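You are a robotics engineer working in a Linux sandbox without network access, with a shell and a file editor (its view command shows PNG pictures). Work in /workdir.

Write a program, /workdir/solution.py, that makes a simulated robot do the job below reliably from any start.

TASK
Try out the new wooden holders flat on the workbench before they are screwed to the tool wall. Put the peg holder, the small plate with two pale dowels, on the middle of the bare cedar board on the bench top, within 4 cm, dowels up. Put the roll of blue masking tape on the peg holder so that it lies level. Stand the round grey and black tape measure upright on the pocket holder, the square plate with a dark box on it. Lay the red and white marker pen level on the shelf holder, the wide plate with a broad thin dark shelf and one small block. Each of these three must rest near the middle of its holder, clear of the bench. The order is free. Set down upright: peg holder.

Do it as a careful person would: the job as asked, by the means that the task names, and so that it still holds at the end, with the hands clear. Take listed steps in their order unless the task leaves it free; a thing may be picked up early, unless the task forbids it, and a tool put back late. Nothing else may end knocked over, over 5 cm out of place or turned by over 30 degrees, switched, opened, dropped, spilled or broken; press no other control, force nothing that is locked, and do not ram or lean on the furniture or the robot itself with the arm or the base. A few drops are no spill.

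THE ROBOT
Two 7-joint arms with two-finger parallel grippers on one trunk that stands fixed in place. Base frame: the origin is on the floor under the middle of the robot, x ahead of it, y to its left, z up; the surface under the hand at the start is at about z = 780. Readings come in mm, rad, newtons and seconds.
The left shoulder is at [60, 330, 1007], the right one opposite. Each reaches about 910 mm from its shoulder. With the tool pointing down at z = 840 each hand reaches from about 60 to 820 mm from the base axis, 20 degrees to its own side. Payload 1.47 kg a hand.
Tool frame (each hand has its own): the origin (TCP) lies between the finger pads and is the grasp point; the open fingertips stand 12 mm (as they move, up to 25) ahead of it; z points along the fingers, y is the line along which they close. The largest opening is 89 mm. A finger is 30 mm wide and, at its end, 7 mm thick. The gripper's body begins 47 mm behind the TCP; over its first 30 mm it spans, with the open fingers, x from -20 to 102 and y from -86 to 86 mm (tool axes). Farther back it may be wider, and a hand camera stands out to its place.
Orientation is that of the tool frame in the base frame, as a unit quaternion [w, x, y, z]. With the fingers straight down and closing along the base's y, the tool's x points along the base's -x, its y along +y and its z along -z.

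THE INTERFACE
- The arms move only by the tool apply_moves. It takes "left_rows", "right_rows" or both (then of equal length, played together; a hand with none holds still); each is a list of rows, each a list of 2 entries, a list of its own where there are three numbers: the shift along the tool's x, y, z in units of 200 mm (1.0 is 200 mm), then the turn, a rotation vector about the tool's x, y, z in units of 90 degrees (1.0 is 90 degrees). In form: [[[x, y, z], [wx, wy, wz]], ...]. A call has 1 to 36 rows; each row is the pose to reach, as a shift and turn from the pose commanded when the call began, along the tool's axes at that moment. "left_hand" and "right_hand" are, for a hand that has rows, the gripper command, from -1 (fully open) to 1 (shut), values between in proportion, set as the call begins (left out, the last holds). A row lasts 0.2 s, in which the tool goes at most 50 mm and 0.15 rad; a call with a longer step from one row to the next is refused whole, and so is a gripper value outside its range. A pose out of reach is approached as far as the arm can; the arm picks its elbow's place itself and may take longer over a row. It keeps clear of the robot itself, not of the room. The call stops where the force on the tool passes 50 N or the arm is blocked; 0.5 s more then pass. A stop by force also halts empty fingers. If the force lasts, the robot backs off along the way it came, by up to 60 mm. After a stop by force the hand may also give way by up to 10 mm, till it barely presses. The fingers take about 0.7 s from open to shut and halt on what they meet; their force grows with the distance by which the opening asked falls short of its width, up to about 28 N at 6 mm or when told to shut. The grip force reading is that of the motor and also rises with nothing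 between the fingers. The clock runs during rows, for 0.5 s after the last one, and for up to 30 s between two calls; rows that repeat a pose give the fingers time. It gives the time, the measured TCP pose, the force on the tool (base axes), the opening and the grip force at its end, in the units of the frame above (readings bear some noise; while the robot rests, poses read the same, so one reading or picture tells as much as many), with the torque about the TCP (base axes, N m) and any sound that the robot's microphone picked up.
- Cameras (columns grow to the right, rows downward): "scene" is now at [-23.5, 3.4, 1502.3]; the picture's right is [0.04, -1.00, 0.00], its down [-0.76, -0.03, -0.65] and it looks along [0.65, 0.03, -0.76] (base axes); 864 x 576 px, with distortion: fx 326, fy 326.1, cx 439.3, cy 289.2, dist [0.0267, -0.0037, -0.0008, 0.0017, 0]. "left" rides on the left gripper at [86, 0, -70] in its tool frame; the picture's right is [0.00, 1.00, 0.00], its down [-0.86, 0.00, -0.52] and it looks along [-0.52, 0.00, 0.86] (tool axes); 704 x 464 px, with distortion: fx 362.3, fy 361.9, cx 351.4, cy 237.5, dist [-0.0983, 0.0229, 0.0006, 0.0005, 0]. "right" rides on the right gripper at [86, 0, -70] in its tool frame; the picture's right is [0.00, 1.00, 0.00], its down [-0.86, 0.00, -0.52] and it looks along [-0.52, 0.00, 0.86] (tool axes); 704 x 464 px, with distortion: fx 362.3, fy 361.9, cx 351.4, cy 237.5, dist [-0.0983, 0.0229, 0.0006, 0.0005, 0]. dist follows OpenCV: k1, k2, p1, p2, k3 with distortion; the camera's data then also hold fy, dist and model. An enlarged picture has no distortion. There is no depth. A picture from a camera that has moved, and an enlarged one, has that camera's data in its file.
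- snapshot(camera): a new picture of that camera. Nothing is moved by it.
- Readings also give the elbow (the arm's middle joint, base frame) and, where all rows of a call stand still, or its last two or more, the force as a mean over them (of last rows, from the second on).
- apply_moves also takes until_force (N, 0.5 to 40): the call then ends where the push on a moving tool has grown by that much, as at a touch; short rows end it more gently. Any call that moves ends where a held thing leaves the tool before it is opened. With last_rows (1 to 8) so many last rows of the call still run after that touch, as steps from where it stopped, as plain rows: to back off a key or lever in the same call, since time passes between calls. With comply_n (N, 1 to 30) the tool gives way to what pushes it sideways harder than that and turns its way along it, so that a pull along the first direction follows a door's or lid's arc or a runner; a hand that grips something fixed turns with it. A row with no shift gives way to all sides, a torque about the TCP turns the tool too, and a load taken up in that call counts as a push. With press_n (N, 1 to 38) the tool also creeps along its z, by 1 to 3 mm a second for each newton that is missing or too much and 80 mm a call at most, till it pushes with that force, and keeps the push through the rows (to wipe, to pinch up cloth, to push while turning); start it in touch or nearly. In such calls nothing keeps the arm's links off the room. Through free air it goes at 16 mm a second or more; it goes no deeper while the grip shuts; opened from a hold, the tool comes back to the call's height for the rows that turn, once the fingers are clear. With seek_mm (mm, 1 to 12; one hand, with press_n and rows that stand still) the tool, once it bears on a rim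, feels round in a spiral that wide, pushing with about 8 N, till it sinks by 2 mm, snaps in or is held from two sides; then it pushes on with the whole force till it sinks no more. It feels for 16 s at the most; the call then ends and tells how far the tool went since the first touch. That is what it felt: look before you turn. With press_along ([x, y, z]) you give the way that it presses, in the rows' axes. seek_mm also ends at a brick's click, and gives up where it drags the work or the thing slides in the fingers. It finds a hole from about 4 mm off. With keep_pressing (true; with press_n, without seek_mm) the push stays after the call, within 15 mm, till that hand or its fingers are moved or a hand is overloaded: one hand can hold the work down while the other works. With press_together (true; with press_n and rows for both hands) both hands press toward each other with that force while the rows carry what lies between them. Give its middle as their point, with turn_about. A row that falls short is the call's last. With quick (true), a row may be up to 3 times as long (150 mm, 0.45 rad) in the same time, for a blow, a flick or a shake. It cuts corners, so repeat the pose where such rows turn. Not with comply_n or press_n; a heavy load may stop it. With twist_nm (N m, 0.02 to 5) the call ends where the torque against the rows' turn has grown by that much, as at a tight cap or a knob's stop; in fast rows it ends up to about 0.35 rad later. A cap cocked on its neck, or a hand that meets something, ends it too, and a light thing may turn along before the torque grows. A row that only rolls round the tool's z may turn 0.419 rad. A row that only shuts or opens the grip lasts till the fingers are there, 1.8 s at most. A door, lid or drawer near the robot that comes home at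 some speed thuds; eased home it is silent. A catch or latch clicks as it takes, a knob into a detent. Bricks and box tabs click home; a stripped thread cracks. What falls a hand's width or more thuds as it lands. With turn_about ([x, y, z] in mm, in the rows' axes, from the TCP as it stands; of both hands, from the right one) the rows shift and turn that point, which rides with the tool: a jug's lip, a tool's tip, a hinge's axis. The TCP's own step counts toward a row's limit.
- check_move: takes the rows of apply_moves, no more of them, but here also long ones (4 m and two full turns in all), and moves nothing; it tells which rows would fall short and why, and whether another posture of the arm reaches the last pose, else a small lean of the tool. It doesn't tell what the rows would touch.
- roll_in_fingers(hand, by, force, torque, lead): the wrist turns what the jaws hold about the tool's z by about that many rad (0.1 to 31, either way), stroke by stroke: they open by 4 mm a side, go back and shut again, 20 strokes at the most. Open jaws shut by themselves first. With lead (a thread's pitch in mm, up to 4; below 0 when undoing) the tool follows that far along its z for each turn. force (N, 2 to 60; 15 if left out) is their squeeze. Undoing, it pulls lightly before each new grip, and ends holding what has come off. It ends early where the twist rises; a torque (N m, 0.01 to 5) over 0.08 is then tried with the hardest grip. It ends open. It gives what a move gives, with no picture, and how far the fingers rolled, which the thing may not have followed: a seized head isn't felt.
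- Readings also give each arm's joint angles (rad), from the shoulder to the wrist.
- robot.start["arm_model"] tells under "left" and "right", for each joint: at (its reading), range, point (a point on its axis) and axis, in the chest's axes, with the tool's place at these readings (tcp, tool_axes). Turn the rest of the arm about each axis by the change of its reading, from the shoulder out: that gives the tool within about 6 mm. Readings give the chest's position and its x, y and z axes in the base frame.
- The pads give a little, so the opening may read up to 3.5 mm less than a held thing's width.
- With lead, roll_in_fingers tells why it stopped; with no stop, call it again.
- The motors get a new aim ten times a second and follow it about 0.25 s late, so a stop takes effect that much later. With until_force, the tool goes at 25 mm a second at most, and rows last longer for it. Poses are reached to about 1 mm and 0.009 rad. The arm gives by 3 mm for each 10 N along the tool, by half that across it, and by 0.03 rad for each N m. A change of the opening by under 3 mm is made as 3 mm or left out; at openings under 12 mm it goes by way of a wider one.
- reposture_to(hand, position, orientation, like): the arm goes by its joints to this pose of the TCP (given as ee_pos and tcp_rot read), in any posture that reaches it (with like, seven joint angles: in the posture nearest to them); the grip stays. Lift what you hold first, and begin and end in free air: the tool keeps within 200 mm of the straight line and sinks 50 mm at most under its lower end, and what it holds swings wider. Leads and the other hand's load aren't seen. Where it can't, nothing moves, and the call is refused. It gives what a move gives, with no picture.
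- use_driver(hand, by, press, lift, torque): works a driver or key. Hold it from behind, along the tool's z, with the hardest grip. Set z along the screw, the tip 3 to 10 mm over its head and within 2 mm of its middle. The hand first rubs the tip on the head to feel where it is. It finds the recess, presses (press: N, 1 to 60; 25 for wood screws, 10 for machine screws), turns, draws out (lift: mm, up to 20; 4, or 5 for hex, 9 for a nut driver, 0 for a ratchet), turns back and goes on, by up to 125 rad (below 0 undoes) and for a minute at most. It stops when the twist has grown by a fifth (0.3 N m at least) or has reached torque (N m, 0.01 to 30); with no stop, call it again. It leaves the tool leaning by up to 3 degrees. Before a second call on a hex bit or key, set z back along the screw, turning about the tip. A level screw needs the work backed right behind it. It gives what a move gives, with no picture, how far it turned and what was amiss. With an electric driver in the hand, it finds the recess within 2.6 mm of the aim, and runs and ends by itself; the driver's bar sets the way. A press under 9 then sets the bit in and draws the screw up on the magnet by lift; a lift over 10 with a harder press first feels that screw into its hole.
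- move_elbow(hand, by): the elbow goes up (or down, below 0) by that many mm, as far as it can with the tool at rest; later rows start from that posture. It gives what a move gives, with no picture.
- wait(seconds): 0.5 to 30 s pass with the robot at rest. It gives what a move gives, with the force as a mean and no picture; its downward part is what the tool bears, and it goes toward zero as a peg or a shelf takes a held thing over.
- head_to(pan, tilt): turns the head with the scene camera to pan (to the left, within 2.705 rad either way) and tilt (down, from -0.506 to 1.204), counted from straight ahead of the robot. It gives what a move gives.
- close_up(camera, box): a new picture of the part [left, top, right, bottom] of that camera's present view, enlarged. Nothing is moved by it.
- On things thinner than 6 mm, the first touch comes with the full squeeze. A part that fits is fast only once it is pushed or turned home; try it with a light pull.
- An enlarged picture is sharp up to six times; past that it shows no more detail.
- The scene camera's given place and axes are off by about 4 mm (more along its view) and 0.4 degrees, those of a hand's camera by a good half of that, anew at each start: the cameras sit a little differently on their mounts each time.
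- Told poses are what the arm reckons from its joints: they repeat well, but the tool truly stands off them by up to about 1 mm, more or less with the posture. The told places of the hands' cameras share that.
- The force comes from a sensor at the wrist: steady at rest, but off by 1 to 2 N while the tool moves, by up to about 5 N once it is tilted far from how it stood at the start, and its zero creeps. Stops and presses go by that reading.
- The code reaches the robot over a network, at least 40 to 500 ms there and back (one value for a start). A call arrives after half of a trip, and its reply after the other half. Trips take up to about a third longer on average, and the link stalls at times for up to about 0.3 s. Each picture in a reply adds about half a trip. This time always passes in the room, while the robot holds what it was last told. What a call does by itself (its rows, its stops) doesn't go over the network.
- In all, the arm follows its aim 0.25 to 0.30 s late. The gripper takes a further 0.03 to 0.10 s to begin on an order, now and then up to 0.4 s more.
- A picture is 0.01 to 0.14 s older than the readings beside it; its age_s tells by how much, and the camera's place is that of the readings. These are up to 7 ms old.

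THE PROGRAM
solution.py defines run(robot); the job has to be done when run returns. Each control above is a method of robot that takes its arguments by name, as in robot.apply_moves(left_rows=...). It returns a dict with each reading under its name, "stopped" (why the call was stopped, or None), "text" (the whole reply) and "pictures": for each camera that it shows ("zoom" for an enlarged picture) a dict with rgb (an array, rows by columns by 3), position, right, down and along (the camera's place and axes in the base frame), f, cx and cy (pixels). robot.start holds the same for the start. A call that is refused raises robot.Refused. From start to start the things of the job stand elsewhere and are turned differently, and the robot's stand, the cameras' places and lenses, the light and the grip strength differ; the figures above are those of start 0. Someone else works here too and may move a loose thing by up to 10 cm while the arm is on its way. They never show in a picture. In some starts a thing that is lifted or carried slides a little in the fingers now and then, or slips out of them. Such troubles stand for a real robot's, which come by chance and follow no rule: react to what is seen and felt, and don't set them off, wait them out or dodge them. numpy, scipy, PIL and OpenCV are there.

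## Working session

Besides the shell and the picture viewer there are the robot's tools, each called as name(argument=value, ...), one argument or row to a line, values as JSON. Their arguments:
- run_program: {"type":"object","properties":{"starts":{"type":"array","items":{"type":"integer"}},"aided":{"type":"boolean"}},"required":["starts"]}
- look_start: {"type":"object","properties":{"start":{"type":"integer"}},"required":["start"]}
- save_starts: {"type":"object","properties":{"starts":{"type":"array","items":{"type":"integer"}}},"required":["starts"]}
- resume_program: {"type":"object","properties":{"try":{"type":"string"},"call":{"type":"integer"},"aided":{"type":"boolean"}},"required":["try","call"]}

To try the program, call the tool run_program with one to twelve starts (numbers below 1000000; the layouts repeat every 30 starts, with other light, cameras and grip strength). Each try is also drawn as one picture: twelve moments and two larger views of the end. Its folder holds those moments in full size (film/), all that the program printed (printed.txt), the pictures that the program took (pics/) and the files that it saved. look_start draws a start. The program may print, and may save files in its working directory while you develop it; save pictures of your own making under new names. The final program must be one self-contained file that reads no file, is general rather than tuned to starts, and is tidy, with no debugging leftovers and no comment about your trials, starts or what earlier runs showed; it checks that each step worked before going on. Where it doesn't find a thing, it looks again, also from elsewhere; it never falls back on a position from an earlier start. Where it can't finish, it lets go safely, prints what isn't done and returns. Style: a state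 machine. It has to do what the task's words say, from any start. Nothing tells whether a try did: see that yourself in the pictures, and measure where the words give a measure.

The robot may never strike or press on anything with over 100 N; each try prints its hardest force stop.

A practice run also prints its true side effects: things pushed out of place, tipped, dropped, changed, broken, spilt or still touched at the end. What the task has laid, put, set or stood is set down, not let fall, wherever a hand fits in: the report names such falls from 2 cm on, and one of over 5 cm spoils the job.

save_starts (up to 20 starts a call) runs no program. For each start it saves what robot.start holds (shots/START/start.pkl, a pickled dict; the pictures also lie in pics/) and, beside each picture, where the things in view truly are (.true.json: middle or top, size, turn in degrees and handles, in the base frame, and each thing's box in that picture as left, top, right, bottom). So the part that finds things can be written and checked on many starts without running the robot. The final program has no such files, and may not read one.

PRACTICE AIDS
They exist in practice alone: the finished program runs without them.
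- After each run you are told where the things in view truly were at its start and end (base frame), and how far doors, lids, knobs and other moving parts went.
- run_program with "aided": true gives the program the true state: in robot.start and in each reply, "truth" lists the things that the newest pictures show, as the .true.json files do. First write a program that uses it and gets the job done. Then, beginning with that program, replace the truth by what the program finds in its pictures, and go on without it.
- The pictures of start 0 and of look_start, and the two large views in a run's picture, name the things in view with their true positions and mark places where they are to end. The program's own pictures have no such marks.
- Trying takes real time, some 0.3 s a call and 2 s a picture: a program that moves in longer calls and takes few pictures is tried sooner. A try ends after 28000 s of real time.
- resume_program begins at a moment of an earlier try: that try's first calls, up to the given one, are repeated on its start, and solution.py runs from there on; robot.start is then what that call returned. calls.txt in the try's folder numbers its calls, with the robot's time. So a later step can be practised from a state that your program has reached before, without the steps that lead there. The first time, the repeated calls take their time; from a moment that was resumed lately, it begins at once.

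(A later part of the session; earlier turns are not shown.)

```bash
cd /workdir; cat src/40_plan.py
```

```text
# ---------------------------------------------------------------------------
# Planning: where to take a thing, where to set it down, and the way between
# ---------------------------------------------------------------------------

HOLDER_OF = {"marker pen": "shelf holder", "tape measure": "pocket holder",
             "peg holder": "cedar board", "masking tape": "peg holder"}
FINGERS_DOWN = turn(x=180)
HOVER = 110.0          # how far back the hand stands to look at its work
TRANSIT = 965.0        # lowest point of an empty hand that changes its posture
RING_ENTRY = 42.0      # the roll comes down this far from the peg holder's middle, round a dowel and its screw
RING_REST = 32.0       # and is then slid in to here, where its bore meets that screw


class Bench:
    """What is known of the things on the bench."""

    def __init__(self, poses=()):
        self.poses = dict(poses)
        self.clutter = np.zeros((0, 3))

    def points(self, name):
        return carry(self.poses[name], SHAPES[name].points)

    def obstacles(self, without):
        return np.vstack([self.clutter] + [self.points(name) for name in self.poses if name != without])


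class HeightMap:
    """Height of the highest obstacle near each place on the bench."""
    CELL, CORNER, SIZE = 5.0, np.array([0.0, -900.0]), np.array([240, 360])

    def __init__(self, points, spread):
        grid = np.full(self.SIZE, BENCH, np.float32)
        np.maximum.at(grid, self.cells(points), points[:, 2])
        width = 2 * round(spread / self.CELL) + 1
        self.grid = cv2.dilate(grid, cv2.getStructuringElement(cv2.MORPH_ELLIPSE, (width, width)))

    def cells(self, points):
        return tuple(np.clip((points[:, :2] - self.CORNER) / self.CELL, 0, self.SIZE - 1).astype(int).T)

    def at(self, points):
        return self.grid[self.cells(points)]


@dataclass
class Grasp:
    tool: np.ndarray        # the tool's pose, in the thing's frame
    width: float            # of the thing between the pads
    opening: float          # of the fingers on the way in
    cost: float = 0.0
    skew: float = 0.0       # the closing fingers turn the thing by this much

    def held(self):
        """The thing's pose in the tool frame once the fingers are shut."""
        pivot = shift(*carry(self.tool, [0, 0, 20]))
        return inverse(self.tool) @ pivot @ turn(z=self.skew) @ inverse(pivot)


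@dataclass
class Plan:
    hand: str
    place: np.ndarray       # the tool's pose at the set-down
    cost: float
    pick: np.ndarray        # the tool's pose where the carrying begins
    grasp: Grasp = None
    spin: float = 0.0
    height: float = 0.0     # of the tool while carrying
    entry: np.ndarray = None
    posture: np.ndarray = None


def marker_grasp(spot, lean, roll, skew, camera):
    """Across the barrel, the pads beginning at the spot and reaching almost down to what it lies on."""
    tool = turn(x=roll) @ turn(y=lean) @ turn(z=camera) @ FINGERS_DOWN
    for opening in (28, 34, 44, 54, 64, 74) if roll else (34, 44, 54, 64, 74):
        under = max(-gripper_lowest(tool, gap, FINGER_BOXES) for gap in (18, opening))
        sunk = shift(*(tool[:3, 2] * (under - 7.6) / tool[2, 2])) @ tool
        x, _, z = min(carry(sunk, [[-16, 0, 25], [16, 0, 25]]), key=lambda corner: corner[0])
        first = x - z * np.tan(np.radians(lean)) if z < 0 else x + z / np.tan(np.radians(max(lean, 1)))
        pose = shift(spot + 8) @ turn(z=skew) @ shift(-8 - first) @ sunk
        if min(gripper_clearance(pose @ shift(z=-back), opening, SHAPES["marker pen"].points)
               for back in (0, 8, 16)) > 4.5:
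            return Grasp(pose, 18, opening, (roll / 9) ** 2 + abs(skew) / 7, skew)
    return None


@functools.lru_cache(maxsize=None)
def marker_grasps(at_end):
    """At its end the fingers stay outside the shelf holder's narrow slot; other grasps serve to fetch it nearer."""
    if at_end:
        choices = (42,), (8, 16, 25, 35), (0, -8, 8), (0,)
    else:
        choices = (-14, 15, 36), (0, 15, 30, 42, 52), (0, -8, 8, -15, 15), (0, -15, 15, -28, 28, -42, 42)
    grasps = []
    for spot, lean, roll, skew, camera in itertools.product(*choices, (0, 180)):
        grasp = None if skew and lean < 30 else marker_grasp(spot, lean, roll, skew, camera)
        if grasp:
            cost = grasp.cost + (0 if at_end else (spot + 14) / 40)
            grasps += [replace(grasp, tool=turn(z=end) @ grasp.tool, cost=cost) for end in (0, 180)]
    return grasps


def tape_measure_grasps():
    """Across its two discs; or end to end and aslant, to stand it up from lying."""
    grasps = [Grasp(turn(y=lean) @ turn(z=camera) @ shift(z=8) @ FINGERS_DOWN, 35, 64, abs(lean) / 30)
              for lean in (0, -15, 15, -30, 30, -50, 50, -70, 70) for camera in (0, 180)]
    grasps += [Grasp(shift(z=-10) @ turn(x=lean) @ turn(z=camera) @ shift(z=back) @ FINGERS_DOWN, 70, 89, 3 + back / 9)
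               for lean in (-45, 45, -35, 35) for camera in (-90, 90) for back in (8, 14)]
    return grasps


def peg_holder_grasps():
    """By the upper half of one dowel."""
    return [Grasp(dowel @ shift(z=DOWEL_LENGTH - 14) @ turn(z=way + swing) @ turn(y=lean) @ FINGERS_DOWN,
                  12, 36, abs(swing) / 25)
            for dowel in DOWELS for way in (-90, 90) for swing in (0, -30, 30, -60, 60, 90)
            for lean in (-8, 8, -30, 30)]


def masking_tape_grasps():
    """By its wall, leaning along it so that the knuckles pass beside the dowel."""
    return [Grasp(turn(z=way) @ shift(0, 47, -2) @ turn(y=lean) @ turn(z=camera) @ shift(z=25) @ FINGERS_DOWN, 18, 40)
            for way in range(0, 360, 30) for lean in (-26, -18, 18, 26) for camera in (0, 180)]


def holder_goals(name, held, holder):
    """Poses in which the thing may end on its holder, each with a cost."""
    if name == "marker pen":
        end = np.sign(inverse(held)[0, 3])
        goals = [(shift(0, 2.5, PLATE + 9) @ turn(z=way) @ shift(end * out), (out / 14) ** 2)
                 for way in (0, 180) for out in (6, 11, 16, 21, 26)]
    elif name == "tape measure":
        goals = [(shift(0, -14 - abs(swing) / 9, BOX_TOP + 33.5) @ turn(z=way + swing), abs(swing) / 15)
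                 for way in (0, 180) for swing in (0, -20, 20, -50, 50, 90)]
    elif name == "peg holder":
        goals = [(shift(z=PLATE) @ turn(z=way + swing), (swing / 30) ** 2)
                 for way in (0, 180) for swing in (0, -20, 20, -50, 50, 90)]
    else:
        goals = [(shift(side * RING_ENTRY, 1, PLATE + 12.3) @ turn(z=way), 0)
                 for side in (-1, 1) for way in range(0, 360, 15)]
    return [(holder @ pose, cost) for pose, cost in goals]


def hover(pose):
    return pose @ shift(z=-HOVER)


class Planner:
    """Plans the moving of one thing, with all the others as obstacles."""
    MOST_LEAN = 60.0
    LEAST_CLEARANCE = 2.5
    BATCH, BATCHES = 40, 8

    def __init__(self, arms, bench, name):
        self.arms, self.bench, self.name = arms, bench, name
        self.obstacles = bench.obstacles(name)
        self.tree = cKDTree(self.obstacles)
        self.heights = HeightMap(self.obstacles, 25)
        self.known_costs = {}

    def pose_cost(self, hand, tool, gap, thing):
        """Cost of a tool pose at the thing's pose, from its lean, reach and room; infinite if it can't be."""
        spare = self.arms[hand].spare_reach(tool)
        lean = 180 - slope(tool)
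        if spare < 6 or lean > self.MOST_LEAN:
            return np.inf
        key = (np.round(tool * [50, 50, 50, 1]).astype(int).tobytes(), gap)
        if key not in self.known_costs:
            self.known_costs[key] = self.room_cost(tool, gap, carry(thing, SHAPES[self.name].points)[:, 2].min())
        return self.known_costs[key] + (lean / 35) ** 2 + (max(0, 50 - spare) / 25) ** 2

    def room_cost(self, tool, gap, floor):
        if gripper_lowest(tool, gap) < floor - 0.5:
            return np.inf
        near = self.obstacles[self.tree.query_ball_point(carry(tool, [0, 0, -60]), 220)]
        near = near[near[:, 2] > floor + 1.5]
        room = gripper_clearance(tool, gap, near)
        if room >= self.LEAST_CLEARANCE:
            room = min(room, *(gripper_clearance(pose, gap, near) for pose in
                               (tool @ shift(z=-20), tool @ shift(z=-45), shift(z=20) @ tool, shift(z=45) @ tool)))
        room = min(room, gripper_lowest(tool, gap, BODY_BOXES) - floor - 5)
        return np.inf if room < self.LEAST_CLEARANCE else (max(0, 18 - room) / 7) ** 2

    def free_goals(self, spots):
        return [(shift(*spot) @ turn(z=way) @ self.resting(), cost)
                for spot, cost in spots for way in range(0, 360, 30)]

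    def resting(self):
        return shift(z=-SHAPES[self.name].points[:, 2].min())

    def free_spots(self):
        """Bare places, on the bench or the board, within easy reach of the hand nearest to the thing's holder."""
        holder = self.bench.poses[HOLDER_OF[self.name]][:3, 3]
        shoulder = min((arm.shoulder for arm in self.arms.values()), key=lambda at: np.linalg.norm(at - holder))
        front = min(pose[0, 3] for pose in self.bench.poses.values())
        spots = [(x, y, BENCH) for x in np.arange(front + 40, 760, 25) for y in range(-250, 400, 25)]
        spots += [tuple(carry(self.bench.poses["cedar board"], [x, 0, PLATE])) for x in (0, -50, 50)]
        spots = np.array(spots)
        around = HeightMap(self.obstacles, SHAPES[self.name].radius + 15)
        reach = np.linalg.norm(spots[:, :2] - shoulder[:2], axis=1)
        costs = (np.maximum(0, reach - 540) / 60) ** 2 + np.abs(spots[:, 1] - shoulder[1] / 4) / 150
        costs[around.at(spots) > spots[:, 2] + 4] = np.inf
        chosen = []
        for index in np.argsort(costs):
            if costs[index] < 9 and all(np.linalg.norm(spots[index] - spot) > 70 for spot, _ in chosen):
                chosen.append((spots[index], costs[index]))
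        return chosen[:3]

    def set_downs(self, hand, start, grasp, held, spots):
        """Plans that carry the held thing from the start pose to its holder, or to one of the spots if given."""
        holder = self.bench.poses[HOLDER_OF[self.name]]
        goals = holder_goals(self.name, held, holder) if spots is None else self.free_goals(spots)
        in_thing = inverse(held)
        plans = []
        for goal, cost in goals:
            place = goal @ in_thing
            cost += self.pose_cost(hand, place, grasp.width + 9, goal)
            if np.isfinite(cost):
                whole = place[:3, :3] @ start[:3, :3].T
                yaw = np.degrees(np.arctan2(whole[1, 0] - whole[0, 1], whole[0, 0] + whole[1, 1]))
                plans += [Plan(hand, place, cost + abs(yaw + spin) / 120, start, grasp, spin)
                          for spin in (0.0, -360 * np.sign(yaw)) if abs(yaw + spin) < 290]
        return plans

    def transfer(self, grasps, spots=None, avoid=()):
        """The best way to pick the thing up and set it down, or None. Picks near those to avoid cost more."""
        thing = self.bench.poses[self.name]
        picks = []
        for hand, grasp in itertools.product(HANDS, grasps):
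            pick = thing @ grasp.tool
            cost = grasp.cost + self.pose_cost(hand, pick, grasp.opening, thing)
            cost += sum(4 for other in avoid if distance(other, pick) < 25 and angle_between(other, pick) < 25)
            if np.isfinite(cost):
                picks.append((cost, hand, pick, grasp))
        plans = []
        for hand in HANDS:
            for cost, _, pick, grasp in sorted((p for p in picks if p[1] == hand), key=lambda p: p[0])[:40]:
                plans += [replace(plan, cost=plan.cost + cost)
                          for plan in self.set_downs(hand, pick, grasp, grasp.held(), spots)]
        return self.first_feasible(plans)

    def onward(self, hand, tool, posture, grasp, held, spots=None):
        """The best way to set down what the hand holds, from where the hand is, or None."""
        return self.first_feasible(self.set_downs(hand, tool, grasp, held, spots), posture, held)

    def first_feasible(self, plans, posture=None, held=None):
        plans = sorted(plans, key=lambda plan: plan.cost)[:self.BATCH * self.BATCHES]
        for first in range(0, len(plans), self.BATCH):
            batch = plans[first:first + self.BATCH]
            good = [plan for hand in HANDS
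                    for plan in self.feasible([p for p in batch if p.hand == hand], posture, held)]
            if good:
                return min(good, key=lambda plan: plan.cost)
        return None

    def feasible(self, plans, posture, held):
        """Those plans (of one hand) whose whole way the arm can follow."""
        if not plans:
            return []
        arm = self.arms[plans[0].hand]
        for plan in plans:
            plan.height = self.carrying_height(plan, plan.grasp.held() if held is None else held)
        good = np.ones(len(plans), bool)
        if posture is None:
            starts = arm.natural(np.array([plan.pick for plan in plans]))
            for plan in plans:
                plan.entry = transit_pose(arm, hover(plan.pick))
            ways_in = [np.vstack([line(p.pick, hover(p.pick), 3), line(hover(p.pick), p.entry, 5)]) for p in plans]
            postures, good = arm.follow(starts, np.array(ways_in))
            for plan, q in zip(plans, postures[:, -1]):
                plan.posture = q
        else:
            starts = np.tile(posture, (len(plans), 1))
        ways = []
        for plan in plans:
            lifted, over = raised(plan.pick, plan.height), raised(plan.place, plan.height)
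            ways.append(np.vstack([line(plan.pick, lifted, 3), line(lifted, over, 20, plan.spin),
                                   line(over, plan.place, 3), line(plan.place, hover(plan.place), 3)]))
        postures, followed = arm.follow(starts, np.array(ways))
        return [plan for plan, ok, start, way in zip(plans, good & followed, starts, postures)
                if ok and all(self.links_clear(arm, q) for q in (start, *way[2::5], way[-4]))]

    def links_clear(self, arm, q):
        links = arm.links(q)
        return (links[0, 2] > arm.shoulder[2] - 90 and abs(links[0, 1]) < 600 and links[:, 2].min() > BENCH + 75
                and self.tree.query(links)[0].min() > 65)

    def carrying_height(self, plan, held):
        """The lowest height of the tool at which hand and load pass well over all that is on the way."""
        load = np.vstack([carry(held, SHAPES[self.name].points[::7]), gripper_points(plan.grasp.width)])
        way = line(raised(plan.pick, 0), raised(plan.place, 0), 20, plan.spin)
        swept = (load @ way[:, :3, :3].transpose(0, 2, 1) + way[:, None, :3, 3]).reshape(-1, 3)
        return max((self.heights.at(swept) - swept[:, 2]).max() + 22, plan.place[2, 3] + 25)


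def transit_pose(arm, pose):
    """A pose above the given one, high over everything and well within reach."""
    pose = shift(z=max(0, TRANSIT - gripper_lowest(pose, 89))) @ pose
    inward = unit((arm.shoulder - pose[:3, 3]) * [1, 1, 0])
    for _ in range(30):
        if arm.spare_reach(pose) < 60:
            pose = shift(*(10 * inward)) @ pose
    return pose
```

```bash
cd /workdir; cat src/50_view.py src/55_find.py
```

```text
# ---------------------------------------------------------------------------
# Pictures
# ---------------------------------------------------------------------------

TONE_AXES = np.array([[1 / 3, 1 / 3, 1 / 3], [1, -1, 0], [0, 1, -1]])
BENCH_TINT = np.array([0.22, 0.28])


class View:
    """One picture, without its distortion and in colours relative to the bench top's."""
    MARGIN = 24

    def __init__(self, picture, known, own=()):
        """known: poses of the things found so far; own: corner points of convex bodies that ride with the camera."""
        self.eye = np.array(picture["position"], float)
        self.axes = Rotation.from_matrix([picture["right"], picture["down"], picture["along"]]).as_matrix()
        self.focal = np.array([picture["f"], picture.get("fy", picture["f"])])
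        middle = np.array([picture["cx"], picture["cy"]])
        rgb = np.asarray(picture["rgb"], np.float32)
        self.middle, self.size = middle + self.MARGIN, np.array(rgb.shape[1::-1]) + 2 * self.MARGIN
        lens, ideal = (np.vstack([np.c_[np.diag(self.focal), at], [0, 0, 1]]) for at in (middle, self.middle))
        columns, rows = cv2.initUndistortRectifyMap(
            lens, np.array(picture.get("dist", [0.0] * 5)), None, ideal, tuple(self.size.tolist()), cv2.CV_32FC1)
        self.open = (np.minimum(columns, rows) > 1) & (columns < rgb.shape[1] - 2) & (rows < rgb.shape[0] - 2)
        self.open &= ~self.covered(own, 5)
        self.open[[0, -1]] = self.open[:, [0, -1]] = False
        rgb = cv2.remap(rgb, columns, rows, cv2.INTER_LINEAR, borderMode=cv2.BORDER_REPLICATE)
        self.tones = np.log(cv2.GaussianBlur(rgb, (0, 0), 0.8) + 10) @ TONE_AXES.T.astype(np.float32)
        self.tones -= self.bench_tone(known)
        distances = [(((self.tones - np.float32(mean)) / np.float32(spread)) ** 2).sum(2)
                     for mean, spread in TONES.values()]
        self.likeness = np.dstack([1 / (1 + (each / 4.5) ** 3) for each in distances] + [np.zeros_like(distances[0])])

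    def project(self, points):
        local = (points - self.eye) @ self.axes.T
        return local[..., :2] / np.maximum(local[..., 2:], 5) * self.focal + self.middle

    def cast(self, pixels, z):
        """Where the pixels' sight lines come down to the height z."""
        rays = np.c_[(pixels - self.middle) / self.focal, np.ones(len(pixels))] @ self.axes
        return self.eye + rays * (z - self.eye[2]) / np.minimum(rays[:, 2:], -0.02)

    def read(self, image, pixels):
        """The image's values at the nearest pixels; beyond its frame, those of the border."""
        column, row = np.moveaxis(np.clip(np.rint(pixels), 0, self.size - 1).astype(int), -1, 0)
        return image[row, column]

    def covered(self, bodies, margin):
        mask = np.zeros(self.size[::-1], np.uint8)
        for corners in bodies:
            cv2.fillConvexPoly(mask, cv2.convexHull(np.rint(self.project(corners)).astype(np.int32)), 1)
        return cv2.dilate(mask, np.ones((2 * margin + 1,) * 2, np.uint8)) > 0

    def bench_tone(self, known):
        pixels = np.mgrid[3:self.size[0]:6, 3:self.size[1]:6].reshape(2, -1).T
        x, y, _ = self.cast(pixels, BENCH).T
        things = self.covered([body for name, pose in known.items() for body in SHAPES[name].bodies(pose)], 4)
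        tones = self.read(self.tones, pixels)
        bare = self.read(self.open & ~things, pixels) & (x > 240) & (x < 980) & (np.abs(y) < 700)
        woody = (np.abs(tones[:, 1:] - BENCH_TINT) < 0.2).all(1) & (tones[:, 0] > 3.8)
        for chosen in (bare & woody, woody, bare | True):
            if chosen.sum() > 100:
                return np.median(tones[chosen], 0)

    def colour_scores(self, shape, pose, offsets):
        """For the pose shifted by each offset: how well the colours within and round its outline agree."""
        eye = carry(inverse(pose), self.eye)
        faces = shape.shown_faces(eye, 150)
        scores = np.zeros(len(offsets))
        for points, colours, weight, neutral in ((shape.faces[faces, 0], shape.face_colours[faces], 1.0, 0.35),
                                                 (*shape.surroundings(eye, 130, 7), -0.6, 0.2)):
            pixels = self.project(carry(pose, points) + offsets[:, None])
            column, row = np.moveaxis(np.clip(np.rint(pixels), 0, self.size - 1).astype(int), -1, 0)
            votes = (self.likeness[row, column, colours] - neutral) * self.open[row, column]
            scores += weight * votes.sum(1) / max(len(points), 1)
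        return scores

    def unhidden(self, points, others):
        shown = self.read(self.open, self.project(points))
        for name, pose in others.items():
            shape, back = SHAPES[name], inverse(pose)
            eye, local = carry(back, self.eye), carry(back, points)
            passing = np.linalg.norm(np.cross(unit(local - eye), shape.centre - eye), axis=1) < shape.radius
            if passing.any():
                shown[passing] &= ~shape.hides(eye, local[passing] + 3 * unit(eye - local[passing]))
        return shown

    def edge_lines(self, shape, pose, others, reach):
        """Lines across the shape's visible edges: their points, their directions in the picture, how much each
        step along them looks like such an edge, and the share of the edges that is in view."""
        chosen = shape.shown_edges(carry(inverse(pose), self.eye), 400)
        points = carry(pose, shape.edges[chosen, 0])
        along = self.project(points + shape.edges[chosen, 1] @ pose[:3, :3].T) - self.project(points)
        shown = self.unhidden(points, others)
        points, along, colours = points[shown], unit(along[shown]), shape.edge_colours[chosen[shown]]
        across = along[:, ::-1] * [1, -1]
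        if not len(points):
            return points, across, np.zeros((0, 2 * reach + 1)), 0.0
        pixels = self.project(points)[:, None] + np.arange(-reach - 4, reach + 5)[:, None] * across[:, None]
        tones = sum(cv2.remap(self.tones, np.float32(pixels + side * along[:, None]), None, cv2.INTER_LINEAR)
                    for side in (-2, 0, 2)) / 3
        step = np.linalg.norm((tones[:, 5:-3] - tones[:, 3:-5]) * [1, 2, 1.5], axis=2)
        peak = cv2.dilate(step, np.ones((1, 7)))
        like = np.take_along_axis(self.read(self.likeness, pixels), colours[:, None, None], 2)[..., 0]
        like = np.maximum.reduce([like[:, :-8], like[:, 2:-6], like[:, 6:-2], like[:, 8:]])
        strength = peak / (peak + 0.07) * (step / (peak + 1e-6)) ** 4 * (0.2 + 0.8 * like)
        return points, across, strength * self.read(self.open, pixels)[:, 4:-4], shown.mean()

    def fit(self, name, pose, others, freedom, axes=np.eye(3)):
        """Moves the pose till its edges lie on those in the picture. freedom: how far it may be expected to
        shift along and turn about the axes."""
        shape = SHAPES[name]
        frame = shift(*carry(pose, shape.centre))
        frame[:3, :3] = axes
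        own = inverse(frame) @ pose
        scale = self.focal[0] / np.linalg.norm(frame[:3, 3] - self.eye)
        change = np.zeros(6)

        def moved(by):
            return frame @ shift(*by[:3]) @ turn(*by[3:]) @ own

        for reach in (round(4 + 7 * scale), round(3 + 3 * scale), 4):
            pose = moved(change)
            points, across, strength, _ = self.edge_lines(shape, pose, others, reach)
            if len(points) < 12:
                break
            local, pixels = carry(inverse(pose), points), self.project(points)
            rates = np.array([((self.project(carry(moved(change + nudge), local)) - pixels) * across).sum(1) / 0.2
                              for nudge in 0.2 * np.eye(6)]).T
            change += settle_edges(strength, rates, change, np.maximum(freedom, 1e-3))
        return self.judge(name, moved(change), others)

    def judge(self, name, pose, others):
        shape = SHAPES[name]
        _, _, strength, in_view = self.edge_lines(shape, pose, others, 3)
        faces = shape.shown_faces(carry(inverse(pose), self.eye), 300)
        points = carry(pose, shape.faces[faces, 0])
        shown = self.unhidden(points, others)
        if len(strength) < 12 or shown.sum() < 12:
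            return Sighting(pose)
        like = self.read(self.likeness, self.project(points))[np.arange(len(faces)), shape.face_colours[faces]]
        return Sighting(pose, like[shown].mean(), strength[:, 2:5].max(1).mean(), in_view)


def settle_edges(strength, rates, so_far, freedom):
    """The change of pose that brings the lines' middles onto strong edges, looking ever more narrowly."""
    reach = strength.shape[1] // 2
    places = np.arange(-reach, reach + 1)
    change = np.zeros(6)
    for width in np.repeat(np.geomspace(reach / 2, 1.2, 5), 3):
        pull = strength ** 2 * np.exp(-0.5 * ((places - (rates @ change)[:, None]) / width) ** 2)
        mass = pull.sum(1) + 1e-6
        weights = mass / (mass + 0.3) * (40 / len(mass)) / width ** 2
        change = np.linalg.solve(rates.T * weights @ rates + np.diag(freedom ** -2),
                                 rates.T @ (weights * (pull @ places) / mass) - so_far / freedom ** 2)
    return change


@dataclass
class Sighting:
    pose: np.ndarray
    colour: float = 0.0     # share of the thing's visible faces that has its colours
    edges: float = 0.0      # how well the picture's edges bear out its outline
    in_view: float = 0.0    # share of its outline that nothing hides

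    @property
    def score(self):
        return self.colour * self.edges * min(1.0, self.in_view / 0.5) ** 0.5


# ---------------------------------------------------------------------------
# Finding things in pictures
# ---------------------------------------------------------------------------

# The order of the search, and the colour that gives each thing away.
MAIN_COLOUR = {"cedar board": "cedar", "pocket holder": "dark wood", "shelf holder": "dark wood",
               "peg holder": "plate", "masking tape": "blue", "tape measure": "black", "marker pen": "red"}
FALLEN_ATTITUDES = {"tape measure": [turn(x=90), turn(y=90), turn(y=135), turn(y=180)],
                    "peg holder": [turn(x=way) for way in (-108, -90, 90, 118)],
                    "masking tape": [turn(x=90)]}
SUPPORTS = BENCH + np.array([0, PLATE, 2 * PLATE, BOX_TOP])
LEAST_SCORE = 0.2
ON_A_SURFACE = np.array([15, 15, 0, 0, 0, 8.0])
ANYHOW = np.array([10, 10, 8, 10, 10, 8.0])
IN_THE_FINGERS = np.array([10, 3, 10, 1.5, 8, 3.0])


def grid(reach, step):
    marks = np.arange(-reach, reach + step / 2, step)
    return np.array([(x, y, 0.0) for x in marks for y in marks])


def turned_about(pose, point, rotation):
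    return shift(*point) @ rotation @ shift(*-point) @ pose


def standing(name, attitude, x, y, floor):
    """The pose in which the thing, turned to this attitude, stands with its middle over (x, y)."""
    shape = SHAPES[name]
    middle = carry(attitude, shape.centre)
    return shift(x - middle[0], y - middle[1], floor - carry(attitude, shape.points)[:, 2].min()) @ attitude


def likeliest(view, name, poses, offsets, count):
    """Of all the poses shifted by all the offsets, a few unlike ones whose colours agree best with the picture."""
    ranked = []
    for pose in poses:
        scores = view.colour_scores(SHAPES[name], pose, offsets)
        ranked.append((scores.max(), shift(*offsets[scores.argmax()]) @ pose))
    chosen = []
    for _, pose in sorted(ranked, key=lambda each: -each[0]):
        if len(chosen) < count and all(distance(pose, other) > 20 or angle_between(pose, other) > 25
                                       for other in chosen):
            chosen.append(pose)
    return chosen


def colour_seeds(view, name, others):
    """Places on the bench round which the thing's main colour shows, and not on another thing of that colour."""
    alike = [body for other, pose in others.items() if MAIN_COLOUR[other] == MAIN_COLOUR[name]
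             for body in SHAPES[other].bodies(pose)]
    shows = (view.likeness[..., COLOURS.index(MAIN_COLOUR[name])] > 0.6) & view.open & ~view.covered(alike, 3)
    rows, columns = np.nonzero(shows)
    places = view.cast(np.c_[columns, rows], BENCH + 25)
    areas = (np.linalg.norm(places - view.eye, axis=1) / view.focal[0]) ** 2
    density, xs, ys = np.histogram2d(*places[:, :2].T, (np.arange(220, 1000, 10), np.arange(-750, 750, 10)),
                                     weights=areas)
    density = cv2.GaussianBlur(density, (0, 0), 2)
    seeds = []
    while len(seeds) < 24 and density.max() > 5:
        i, j = np.unravel_index(density.argmax(), density.shape)
        seeds.append((xs[i] + 5, ys[j] + 5))
        density[max(0, i - 7):i + 8, max(0, j - 7):j + 8] = 0
    return seeds


def on_supports(view, name, pose, others):
    """The pose, moved along the sight line to each height at which something would bear the thing."""
    if name not in HOLDER_OF:
        return [pose]
    shape = SHAPES[name]
    heights = HeightMap(Bench(others).obstacles(name), 0)
    ray = carry(pose, shape.centre) - view.eye
    foot = carry(pose, shape.points)[:, 2].min()
    poses = []
    for support in SUPPORTS:
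        moved = shift(*(ray * (support - foot) / min(ray[2], -1))) @ pose
        points = carry(moved, shape.points)
        under = heights.at(points[points[:, 2] < support + 6])
        if np.mean(np.abs(under - support) < 3) > 0.15:
            poses.append(moved)
    return poses or [pose]


def best_fit(view, name, poses, others, fallen):
    """The best sighting from these rough poses; a fallen thing may also lie aslant."""
    sightings = []
    for rough in poses:
        for pose in on_supports(view, name, rough, others):
            middle = carry(pose, SHAPES[name].centre)
            turns = [turned_about(pose, middle, turn(z=by)) for by in (0, -4, 4)]
            pose, = likeliest(view, name, turns, grid(9, 3), 1)
            sightings.append(view.fit(name, pose, others, ON_A_SURFACE))
    best = max(sightings, key=lambda each: each.score, default=Sighting(np.eye(4)))
    if fallen and sightings:
        middle = carry(best.pose, SHAPES[name].centre)
        tilts = [turned_about(best.pose, middle, turn(*by)) for by in grid(14, 14)]
        aslant = max((view.fit(name, pose, others, ANYHOW) for pose in tilts), key=lambda each: each.score)
        if aslant.score > 1.15 * best.score and angle_between(aslant.pose, best.pose) > 4:
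            return aslant
    return best


def find_near(view, name, pose, others, fallen=False, reach=20):
    """Looks for the thing within reach of where it is thought to be."""
    poses = [pose, pose @ turn(z=180)] if name == "peg holder" else [pose]
    poses = [likeliest(view, name, [each], grid(reach, max(4, reach / 12)), 1)[0] for each in poses]
    return best_fit(view, name, poses, others, fallen)


def find_anywhere(view, name, others, fallen=False):
    attitudes = [np.eye(4)] + (FALLEN_ATTITUDES.get(name, []) if fallen else [])
    rough = []
    for (x, y), attitude in itertools.product(colour_seeds(view, name, others), attitudes):
        poses = [standing(name, turn(z=way) @ attitude, x, y, BENCH) for way in range(0, 360, 15)]
        rough += likeliest(view, name, poses, grid(64, 8), 2)
    best = best_fit(view, name, rough, others, False)
    return find_near(view, name, best.pose, others, fallen) if rough else best


def find_in_hand(view, name, tool, held):
    """Looks for the thing that the fingers hold: it may have slid and swung between the pads."""
    pads = carry(tool, [0, 0, 15])
    swings = [turned_about(tool @ held, pads, turn(*(tool[:3, 1] * by))) for by in range(-32, 33, 4)]
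    slides = grid(16, 2)[:, [0, 2, 1]] @ tool[:3, :3].T
    slides = np.vstack([slides, slides - [0, 0, 24]])
    poses = [tool @ held] + likeliest(view, name, swings, slides, 3)
    return max((view.fit(name, pose, {}, IN_THE_FINGERS, tool[:3, :3]) for pose in poses), key=lambda each: each.score)
```

```bash
cd /workdir; cat dev/lib.py dev/data.py dev/ov.py dev/show.py dev/tnear.py dev/tsurvey.py dev/spy.py dev/quiet.py dev/aided1.py
```

```text
import glob,pickle,json,time,sys
for f in sorted(glob.glob('/workdir/src/[1-8]*.py')): exec(compile(open(f).read(),f,'exec'))
np.set_printoptions(precision=1,suppress=True,linewidth=200)
NAME={'cedar offcut':'cedar board'}
def truth_poses(things):
    P={}
    for t in things:
        n=NAME.get(t['name'],t['name'])
        if n not in SHAPES: continue
        c=list(t['centre'])
        if n in('masking tape','tape measure','marker pen'): c[2]=sum(t['foot_top_z'])/2
        else: c[2]=t['foot_top_z'][0]
        P[n]=shift(*c)@turn(z=t['yaw'])
    return P
def start_truth(s):
    return sum((json.load(open(f'/workdir/shots/{s}/pics/000_{c}.true.json'))['things'] for c in('scene','left','right')),[])
exec(open('/workdir/dev/lib.py').read())
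import os
from scipy.spatial.transform import Rotation as Rot
def tool_of(r,h):
    w,x,y,z=r[h+'_tcp_rot']; T=shift(*r[h+'_ee_pos']); T[:3,:3]=Rot.from_quat([x,y,z,w]).as_matrix(); return T
def records(run):
    log=pickle.load(open(run+'/log.pkl','rb'))
    files=[f for f in sorted(glob.glob(run+'/pics/*.png'),key=lambda f:int(os.path.basename(f).split('_')[0])) if not os.path.basename(f).startswith('000')]
    out=[];known={};read=dict(log[0][3]);k=0
    for i,(name,tag,a,rep) in enumerate(log):
        read.update(rep)
        for t in rep.get('truth',[]): known[NAME.get(t['name'],t['name'])]=t
        if name in('snapshot','close_up'):
            (cam,p),=rep['pictures'].items(); f=files[k];k+=1
            assert cam in f,(f,cam)
            h=a['camera'] if a['camera'] in HANDS else None
            out.append(dict(file=f,cam=cam,pic=p,tag=tag,call=i,hand=h,tool=h and tool_of(read,h),gap=h and read[h+'_finger_gap'],force=h and read[h+'_finger_force'],
                 truth={n:t for n,t in known.items() if n in SHAPES},seen=[NAME.get(t['name'],t['name']) for t in rep.get('truth',[])],poses=truth_poses(known.values())))
    import re
    ph={};n=None
    if os.path.exists(run+'/log.txt'):
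      for l in open(run+'/log.txt'):
        m=re.match(r'(\w+ \w+) (left|right) cost',l)
        if m: n=m.group(1)
        m=re.match(r'  \[(\d+)\] (\w+) t=',l)
        if m: ph.setdefault(int(m.group(1)),(n,m.group(2)))
    for r in out: r['target'],r['phase']=ph.get(r['call'],(None,None))
    return out
def picture(r):
    return dict(r['pic'],rgb=cv2.imread(r['file'])[...,::-1].copy())
RUNS=sorted(glob.glob('/workdir/runs/00[467]_*'))
exec(open('/workdir/dev/data.py').read())
def tone_image(v):
    return np.clip(np.exp((v.tones+[4.9,.2,.27])@np.linalg.inv(TONE_AXES).T)-10,0,255).astype(np.uint8)[...,::-1].copy()
def draw(v,im,name,pose,col):
    sh=SHAPES[name]; eye=carry(inverse(pose),v.eye); E=sh.edges
    a=((eye-E[:,0])*E[:,2]).sum(1)>0; b=((eye-E[:,0])*E[:,3]).sum(1)>0
    k=((a^b)|(a&b&sh.sharp))&~sh.hides(eye,E[:,0]+.4*unit(E[:,2]+E[:,3]),-.2)
    for u in v.project(carry(pose,E[k,0])): cv2.circle(im,(int(u[0]*8),int(u[1]*8)),6,col,-1,cv2.LINE_AA,3)
def sheet(ims,out,cols=3,w=600):
    ims=[cv2.resize(i,(w,w*2//3),interpolation=cv2.INTER_AREA) for i in ims]
    while len(ims)%cols: ims.append(ims[0]*0)
    cv2.imwrite(out,np.vstack([np.hstack(ims[i:i+cols]) for i in range(0,len(ims),cols)]))
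if __name__=='__main__' and sys.argv[0].endswith('ov.py'):
    R=records(sys.argv[1]); ims=[]
    for i in map(int,sys.argv[2:]):
        r=R[i]; v=View(picture(r),r['poses'],finger_bodies(r['tool'],r['gap']) if r['hand'] else ())
        im=tone_image(v); im[~v.open]=im[~v.open]//2+np.uint8([60,0,0])
        for n,p in r['poses'].items(): draw(v,im,n,p,(0,255,0))
        cv2.putText(im,os.path.basename(r['file']),(5,20),0,.7,(0,255,255),2); ims.append(im)
    sheet(ims,'/workdir/v/a.png')
exec(open('/workdir/dev/ov.py').read())
# usage: show.py run:target:phase[:name] ...   green = truth, red/yellow = fit (edge strength)
ims=[]
for a in sys.argv[1:]:
    run,n,ph,*m=a.split(':'); run=glob.glob('/workdir/runs/'+run)[0]
    n,=[k for k in SHAPES if k.startswith(n)]; m=[k for k in SHAPES if k.startswith(m[0])][0] if m else n
    r=[r for r in records(run) if r['target']==n and r['phase']==ph][-1]; P=dict(r['poses']); own=finger_bodies(r['tool'],r['gap'])
    v=View(picture(r),P,own); hold=ph in('lifted','over','low')
    if hold:
        g=find_in_hand(v,n,r['tool'],inverse(r['tool'])@P[n]); others={}
        if m!=n: v=View(picture(r),P,own+SHAPES[n].bodies(g.pose)); del P[n]
    if not hold or m!=n:
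        others={k:p for k,p in P.items() if k!=m}; g=find_near(v,m,P[m],others)
    im=tone_image(v); im[~v.open]=im[~v.open]*.7+np.uint8([30,0,0])
    pts,ac,st,_=v.edge_lines(SHAPES[m],g.pose,others,3)
    for u,s in zip(v.project(pts),st[:,2:5].max(1)): cv2.circle(im,(int(u[0]*8),int(u[1]*8)),11,(0,int(255*min(1,s/.7)),int(255*min(1,2-2*min(1,s/.7)))),-1,cv2.LINE_AA,3)
    cv2.putText(im,'%s c%.2f e%.2f v%.2f d%.0f'%(a,g.colour,g.edges,g.in_view,distance(g.pose,r['poses'][m])),(5,20),0,.65,(0,255,255),2); ims.append(im)
sheet(ims,'/workdir/v/a.png',3,640)
exec(open('/workdir/dev/ov.py').read())
from collections import defaultdict
np.set_printoptions(precision=2); rng=np.random.default_rng(0)
S=defaultdict(list); bad=[]; half=int(sys.argv[1])
SYM={'cedar board':180,'tape measure':180,'masking tape':1}
for run in RUNS[1:][half::2]:
    for r in records(run):
        if not r['hand'] or r['phase'] in(None,'lost'): continue
        n=r['target']; P=dict(r['poses']); ph=r['phase']
        own=finger_bodies(r['tool'],r['gap'])
        hold=ph in('lifted','over','low')
        if hold and r['gap']<5: continue
        v=View(picture(r),P,own); jobs=[]
        if hold:
            g=find_in_hand(v,n,r['tool'],inverse(r['tool'])@shift(z=rng.uniform(0,25))@P[n])
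            d=r['tool'][:3,:3].T@(carry(g.pose,SHAPES[n].centre)-r['truth'][n]['centre'])
            tl=slope(g.pose) if n!='marker pen' else abs(90-slope(g.pose,0))
            et=tl-r['truth'][n]['tilt'] if (n!='marker pen' or r['truth'][n]['tilt']<8) else tl
            S['held',n].append((*d,et,g.score,g.in_view,0))
            if np.linalg.norm(d)>7 or abs(et)>5 or g.score<.15: bad.append((r['file'][14:],'held',n,d,round(et),round(g.score,2)))
            if ph!='lifted' and np.linalg.norm(P[n][:2,3]-P[HOLDER_OF[n]][:2,3])<70:
                v=View(picture(r),P,own+SHAPES[n].bodies(g.pose)); jobs=[HOLDER_OF[n]]; del P[n]
        else: jobs=[n]
        for m in jobs:
            others={k:p for k,p in P.items() if k!=m}; T=P[m]
            prior=shift(*rng.uniform(-10,10,2))@T@turn(z=rng.uniform(-3,3))
            g=find_near(v,m,prior,others)
            d=r['tool'][:3,:3].T@(g.pose[:3,3]-T[:3,3]); y=heading(inverse(T)@g.pose); s=SYM.get(m,360); y=(y+s/2)%s-s/2
            a=rng.uniform(0,6.28); f=find_near(v,m,shift(*rng.uniform(50,100)*np.array([np.cos(a),np.sin(a)]))@T,others)
            fs=f.score if distance(f.pose,T)>15 else 0
            S[ph,m].append((*d,y,g.score,g.in_view,fs))
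            if np.linalg.norm(d)>8 or abs(y)>5 or g.score<.2 or fs>.25: bad.append((r['file'][14:],ph,m,d,round(y),round(g.score,2),round(fs,2)))
pickle.dump((dict(S),bad),open(f'/workdir/v/near{half}.pkl','wb'))
exec(open('/workdir/dev/ov.py').read())
np.set_printoptions(precision=2)
SYM={'cedar board':180,'tape measure':180,'masking tape':1}
def err(n,T,p):
    d=inverse(T)@p; y=heading(d); s=SYM.get(n,360); return np.linalg.norm(d[:2,3]),d[2,3],abs((y+s/2)%s-s/2)
for run in RUNS:
    Z=[r for r in records(run) if r['cam']=='zoom']
    for r in (Z[int(sys.argv[1])],):
        t=time.time(); v=View(picture(r),{}); found={}; out=''
        for n in MAIN_COLOUR:
            g=find_anywhere(v,n,found); found[n]=g.pose; e=err(n,r['poses'][n],g.pose)
            out+=' %s %.0f/%.0f/%.0f s%.2f%s'%(n[:3],*e,g.score,' !!!' if e[0]>16 or e[2]>6 or abs(e[1])>4 else '')
        print(run[-11:],out,'%.0fs'%(time.time()-t),flush=True)

import pickle as _pickle
class Spy:
    """dev only: logs every call"""
    def __init__(s,robot):
        s._r=robot; s.start=robot.start; s.Refused=robot.Refused; s.log=[]; s.tag=''; s.last={}; s.n=0
        s.log.append(('start','',{},s.strip(robot.start)))
    def strip(s,rep):
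        d={k:v for k,v in rep.items() if k!='pictures'}
        d['pictures']={c:{k:v for k,v in p.items() if k!='rgb'} for c,p in rep.get('pictures',{}).items()}
        return d
    def __getattr__(s,name):
        def f(**a):
            try: rep=getattr(s._r,name)(**a)
            except s.Refused as e:
                print('   REFUSED',name,e); raise
            s.n+=1
            s.log.append((name,s.tag,a,s.strip(rep)))
            if rep.get('stopped'): print('   [%d] stopped:'%s.n,name,rep['stopped'])
            for l in rep['text'].split('\n'):
                if not any(l.startswith(k) for k in('clock','left_','right_','chest','head pan','taken','left joints allow','right joints allow')) and 'times; it has' not in l and l!=rep.get('stopped'): print('   [%d] text:'%s.n,l[:200])
            for t in rep.get('truth',[]):
                if t['name'] in('peg holder','cedar offcut','masking tape','tape measure','pocket holder','marker pen','shelf holder'):
                    o=s.last.get(t['name'])
                    if o and t['name']!=s.tag.split(':')[0] and (np.linalg.norm(np.subtract(o['centre'],t['centre']))>2.5 or abs(o['tilt']-t['tilt'])>3):
                        print('   [%d] MOVED'%s.n,s.tag,t['name'],o['centre'],o['yaw'],'->',t['centre'],t['yaw'],t['tilt'])
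                    s.last[t['name']]=t
            return rep
        return f
    def save(s): _pickle.dump(s.log,open('log.pkl','wb'))

_logf=open('log.txt','w')
_print=print
def print(*a,**k): _print(*a,**k,file=_logf,flush=True)

np.set_printoptions(precision=1,suppress=True,linewidth=200)
def truth_poses(things):
    P={}
    for t in things:
        n={'cedar offcut':'cedar board'}.get(t['name'],t['name'])
        if n not in SHAPES: continue
        c=list(t['centre'])
        if n in('masking tape','tape measure','marker pen'): c[2]=sum(t['foot_top_z'])/2
        else: c[2]=t['foot_top_z'][0]
        P[n]=shift(*c)@turn(z=t['yaw'])
    return P
def run(robot):
    robot=Spy(robot)
    try: job(robot)
    finally: robot.save()
def job(robot):
    body=Body(robot); bench=Bench()
    G={'marker pen':marker_grasps(True),'tape measure':tape_measure_grasps(),'peg holder':peg_holder_grasps(),'masking tape':masking_tape_grasps()}
    def look(cam):
        rep=body.call('snapshot',camera=cam); bench.poses.update(truth_poses(rep['truth']))
    def tr(n,h,what):
        t=robot.last.get(n)
        print('  [%d]'%robot.n,what,'t=%.0f'%body.readings['clock'],'tcp',body.tool(h)[:3,3],'gap',body.gap(h),body.readings[h+'_finger_force'],'F',body.readings[h+'_ft_force'],t and (carry(inverse(body.tool(h)),t['centre']),t['centre'],t['yaw'],t['tilt'],t['foot_top_z']))
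    def survey():
        robot.tag='survey'
        for h in HANDS: body.park(h)
        look('scene')
        p=body.readings['pictures']['scene']; w=min(p['f']*0.72,430)
        body.call('close_up',camera='scene',box=[int(p['cx']-w),int(p['cy']-w*2/3),int(p['cx']+w),int(p['cy']+w*2/3)])
    body.call('head_to',pan=0,tilt=0.9)
    def transfer(n):
        for attempt in range(5):
            pl=Planner(body.arms,bench,n); spots=None; p=pl.transfer(G[n])
            if n=='marker pen' and (p is None or p.cost>6.5):
                spots=pl.free_spots(); p=pl.transfer(marker_grasps(False),spots)
            if p is None: print('no plan',n); return False
            h=p.hand; robot.tag='go'
            print(n,h,'cost',p.cost,'staging' if spots else '','skew',p.grasp.skew,'lean',180-slope(p.pick))
            body.rise(h); body.reposture(h,p.posture); body.set_gap(h,p.grasp.opening)
            was=bench.poses[n]
            look(h); tr(n,h,'entry')
            body.glide(h,hover(p.pick)); look(h); tr(n,h,'hover')
            if distance(was,bench.poses[n])>4: print('moved before hover'); body.rise(h); survey(); continue
            body.glide(h,p.pick@shift(z=-40)); look(h); tr(n,h,'near')
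            if distance(was,bench.poses[n])>4: print('moved before near'); body.glide(h,hover(p.pick)); survey(); continue
            body.glide(h,p.pick,4,force=6); look(h); tr(n,h,'pick'); print('   err',(inverse(p.pick)@body.tool(h))[:3,3],angle_between(p.pick,body.tool(h)))
            if distance(was,bench.poses[n])>4: print('moved before pick'); body.glide(h,hover(p.pick)); survey(); continue
            robot.tag=n+':hold'
            body.set_gap(h,0); tr(n,h,'shut')
            s=body.glide(h,raised(p.pick,p.height),15); look(h); tr(n,h,'lifted')
            if not s:
                was=bench.poses[HOLDER_OF[n]]
                s=body.glide(h,raised(p.place,p.height),25,p.spin); look(h); tr(n,h,'over')
            if s or body.gap(h)<5:
                print('LOST'); body.call('wait',seconds=1); look(h); tr(n,h,'lost'); survey(); print(robot.last[n]); continue
            print('   INHAND',(inverse(p.grasp.held())@inverse(body.tool(h))@bench.poses[n])[:3,3],'tilt',robot.last[n]['tilt'])
            if distance(was,bench.poses[HOLDER_OF[n]])>3:
                print('holder moved')
                p=Planner(body.arms,bench,n).onward(h,body.tool(h),body.posture(h),p.grasp,p.grasp.held(),spots)
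                body.glide(h,raised(body.tool(h),p.height)); body.glide(h,raised(p.place,p.height),25,p.spin); look(h)
            want=p.place@p.grasp.held(); now=bench.poses[n][:3,3]
            fix=(want[:3,3]-now)-(p.place[:3,3]-body.tool(h)[:3,3]); print('   fix',fix)
            place=shift(*fix)@p.place
            s=body.glide(h,shift(z=12)@place,5,force=6); look(h); tr(n,h,'low')
            if n=='masking tape' and not s:
                body.glide(h,shift(z=4)@place,3,force=6)
                d=unit((bench.poses['peg holder'][:3,3]-want[:3,3])*[1,1,0])*(RING_ENTRY-RING_REST)
                place=shift(*d)@place; body.glide(h,shift(z=4)@place,2,force=6); tr(n,h,'slid')
            if not s: s=body.glide(h,shift(z=-8)@place,1.2,force=3.5)
            if body.gap(h)<5: print('LOST late'); survey(); print(robot.last[n]); continue
            tr(n,h,'down'); print('   dz',body.tool(h)[2,3]-place[2,3])
            body.set_gap(h,p.grasp.width+9); tr(n,h,'open')
            body.glide(h,body.tool(h)@shift(z=-40),10); body.glide(h,body.tool(h)@shift(z=-70),30); look(h); tr(n,h,'back')
            print('  REL',(inverse(bench.poses[HOLDER_OF[n]])@bench.poses[n])[:3,3],robot.last[n]['tilt'])
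            survey()
            if not spots: return True
    survey()
    for n in HOLDER_OF: transfer(n)
    for n in HOLDER_OF: print('FINAL',n,(inverse(bench.poses[HOLDER_OF[n]])@bench.poses[n])[:3,3],robot.last[n]['tilt'])
```

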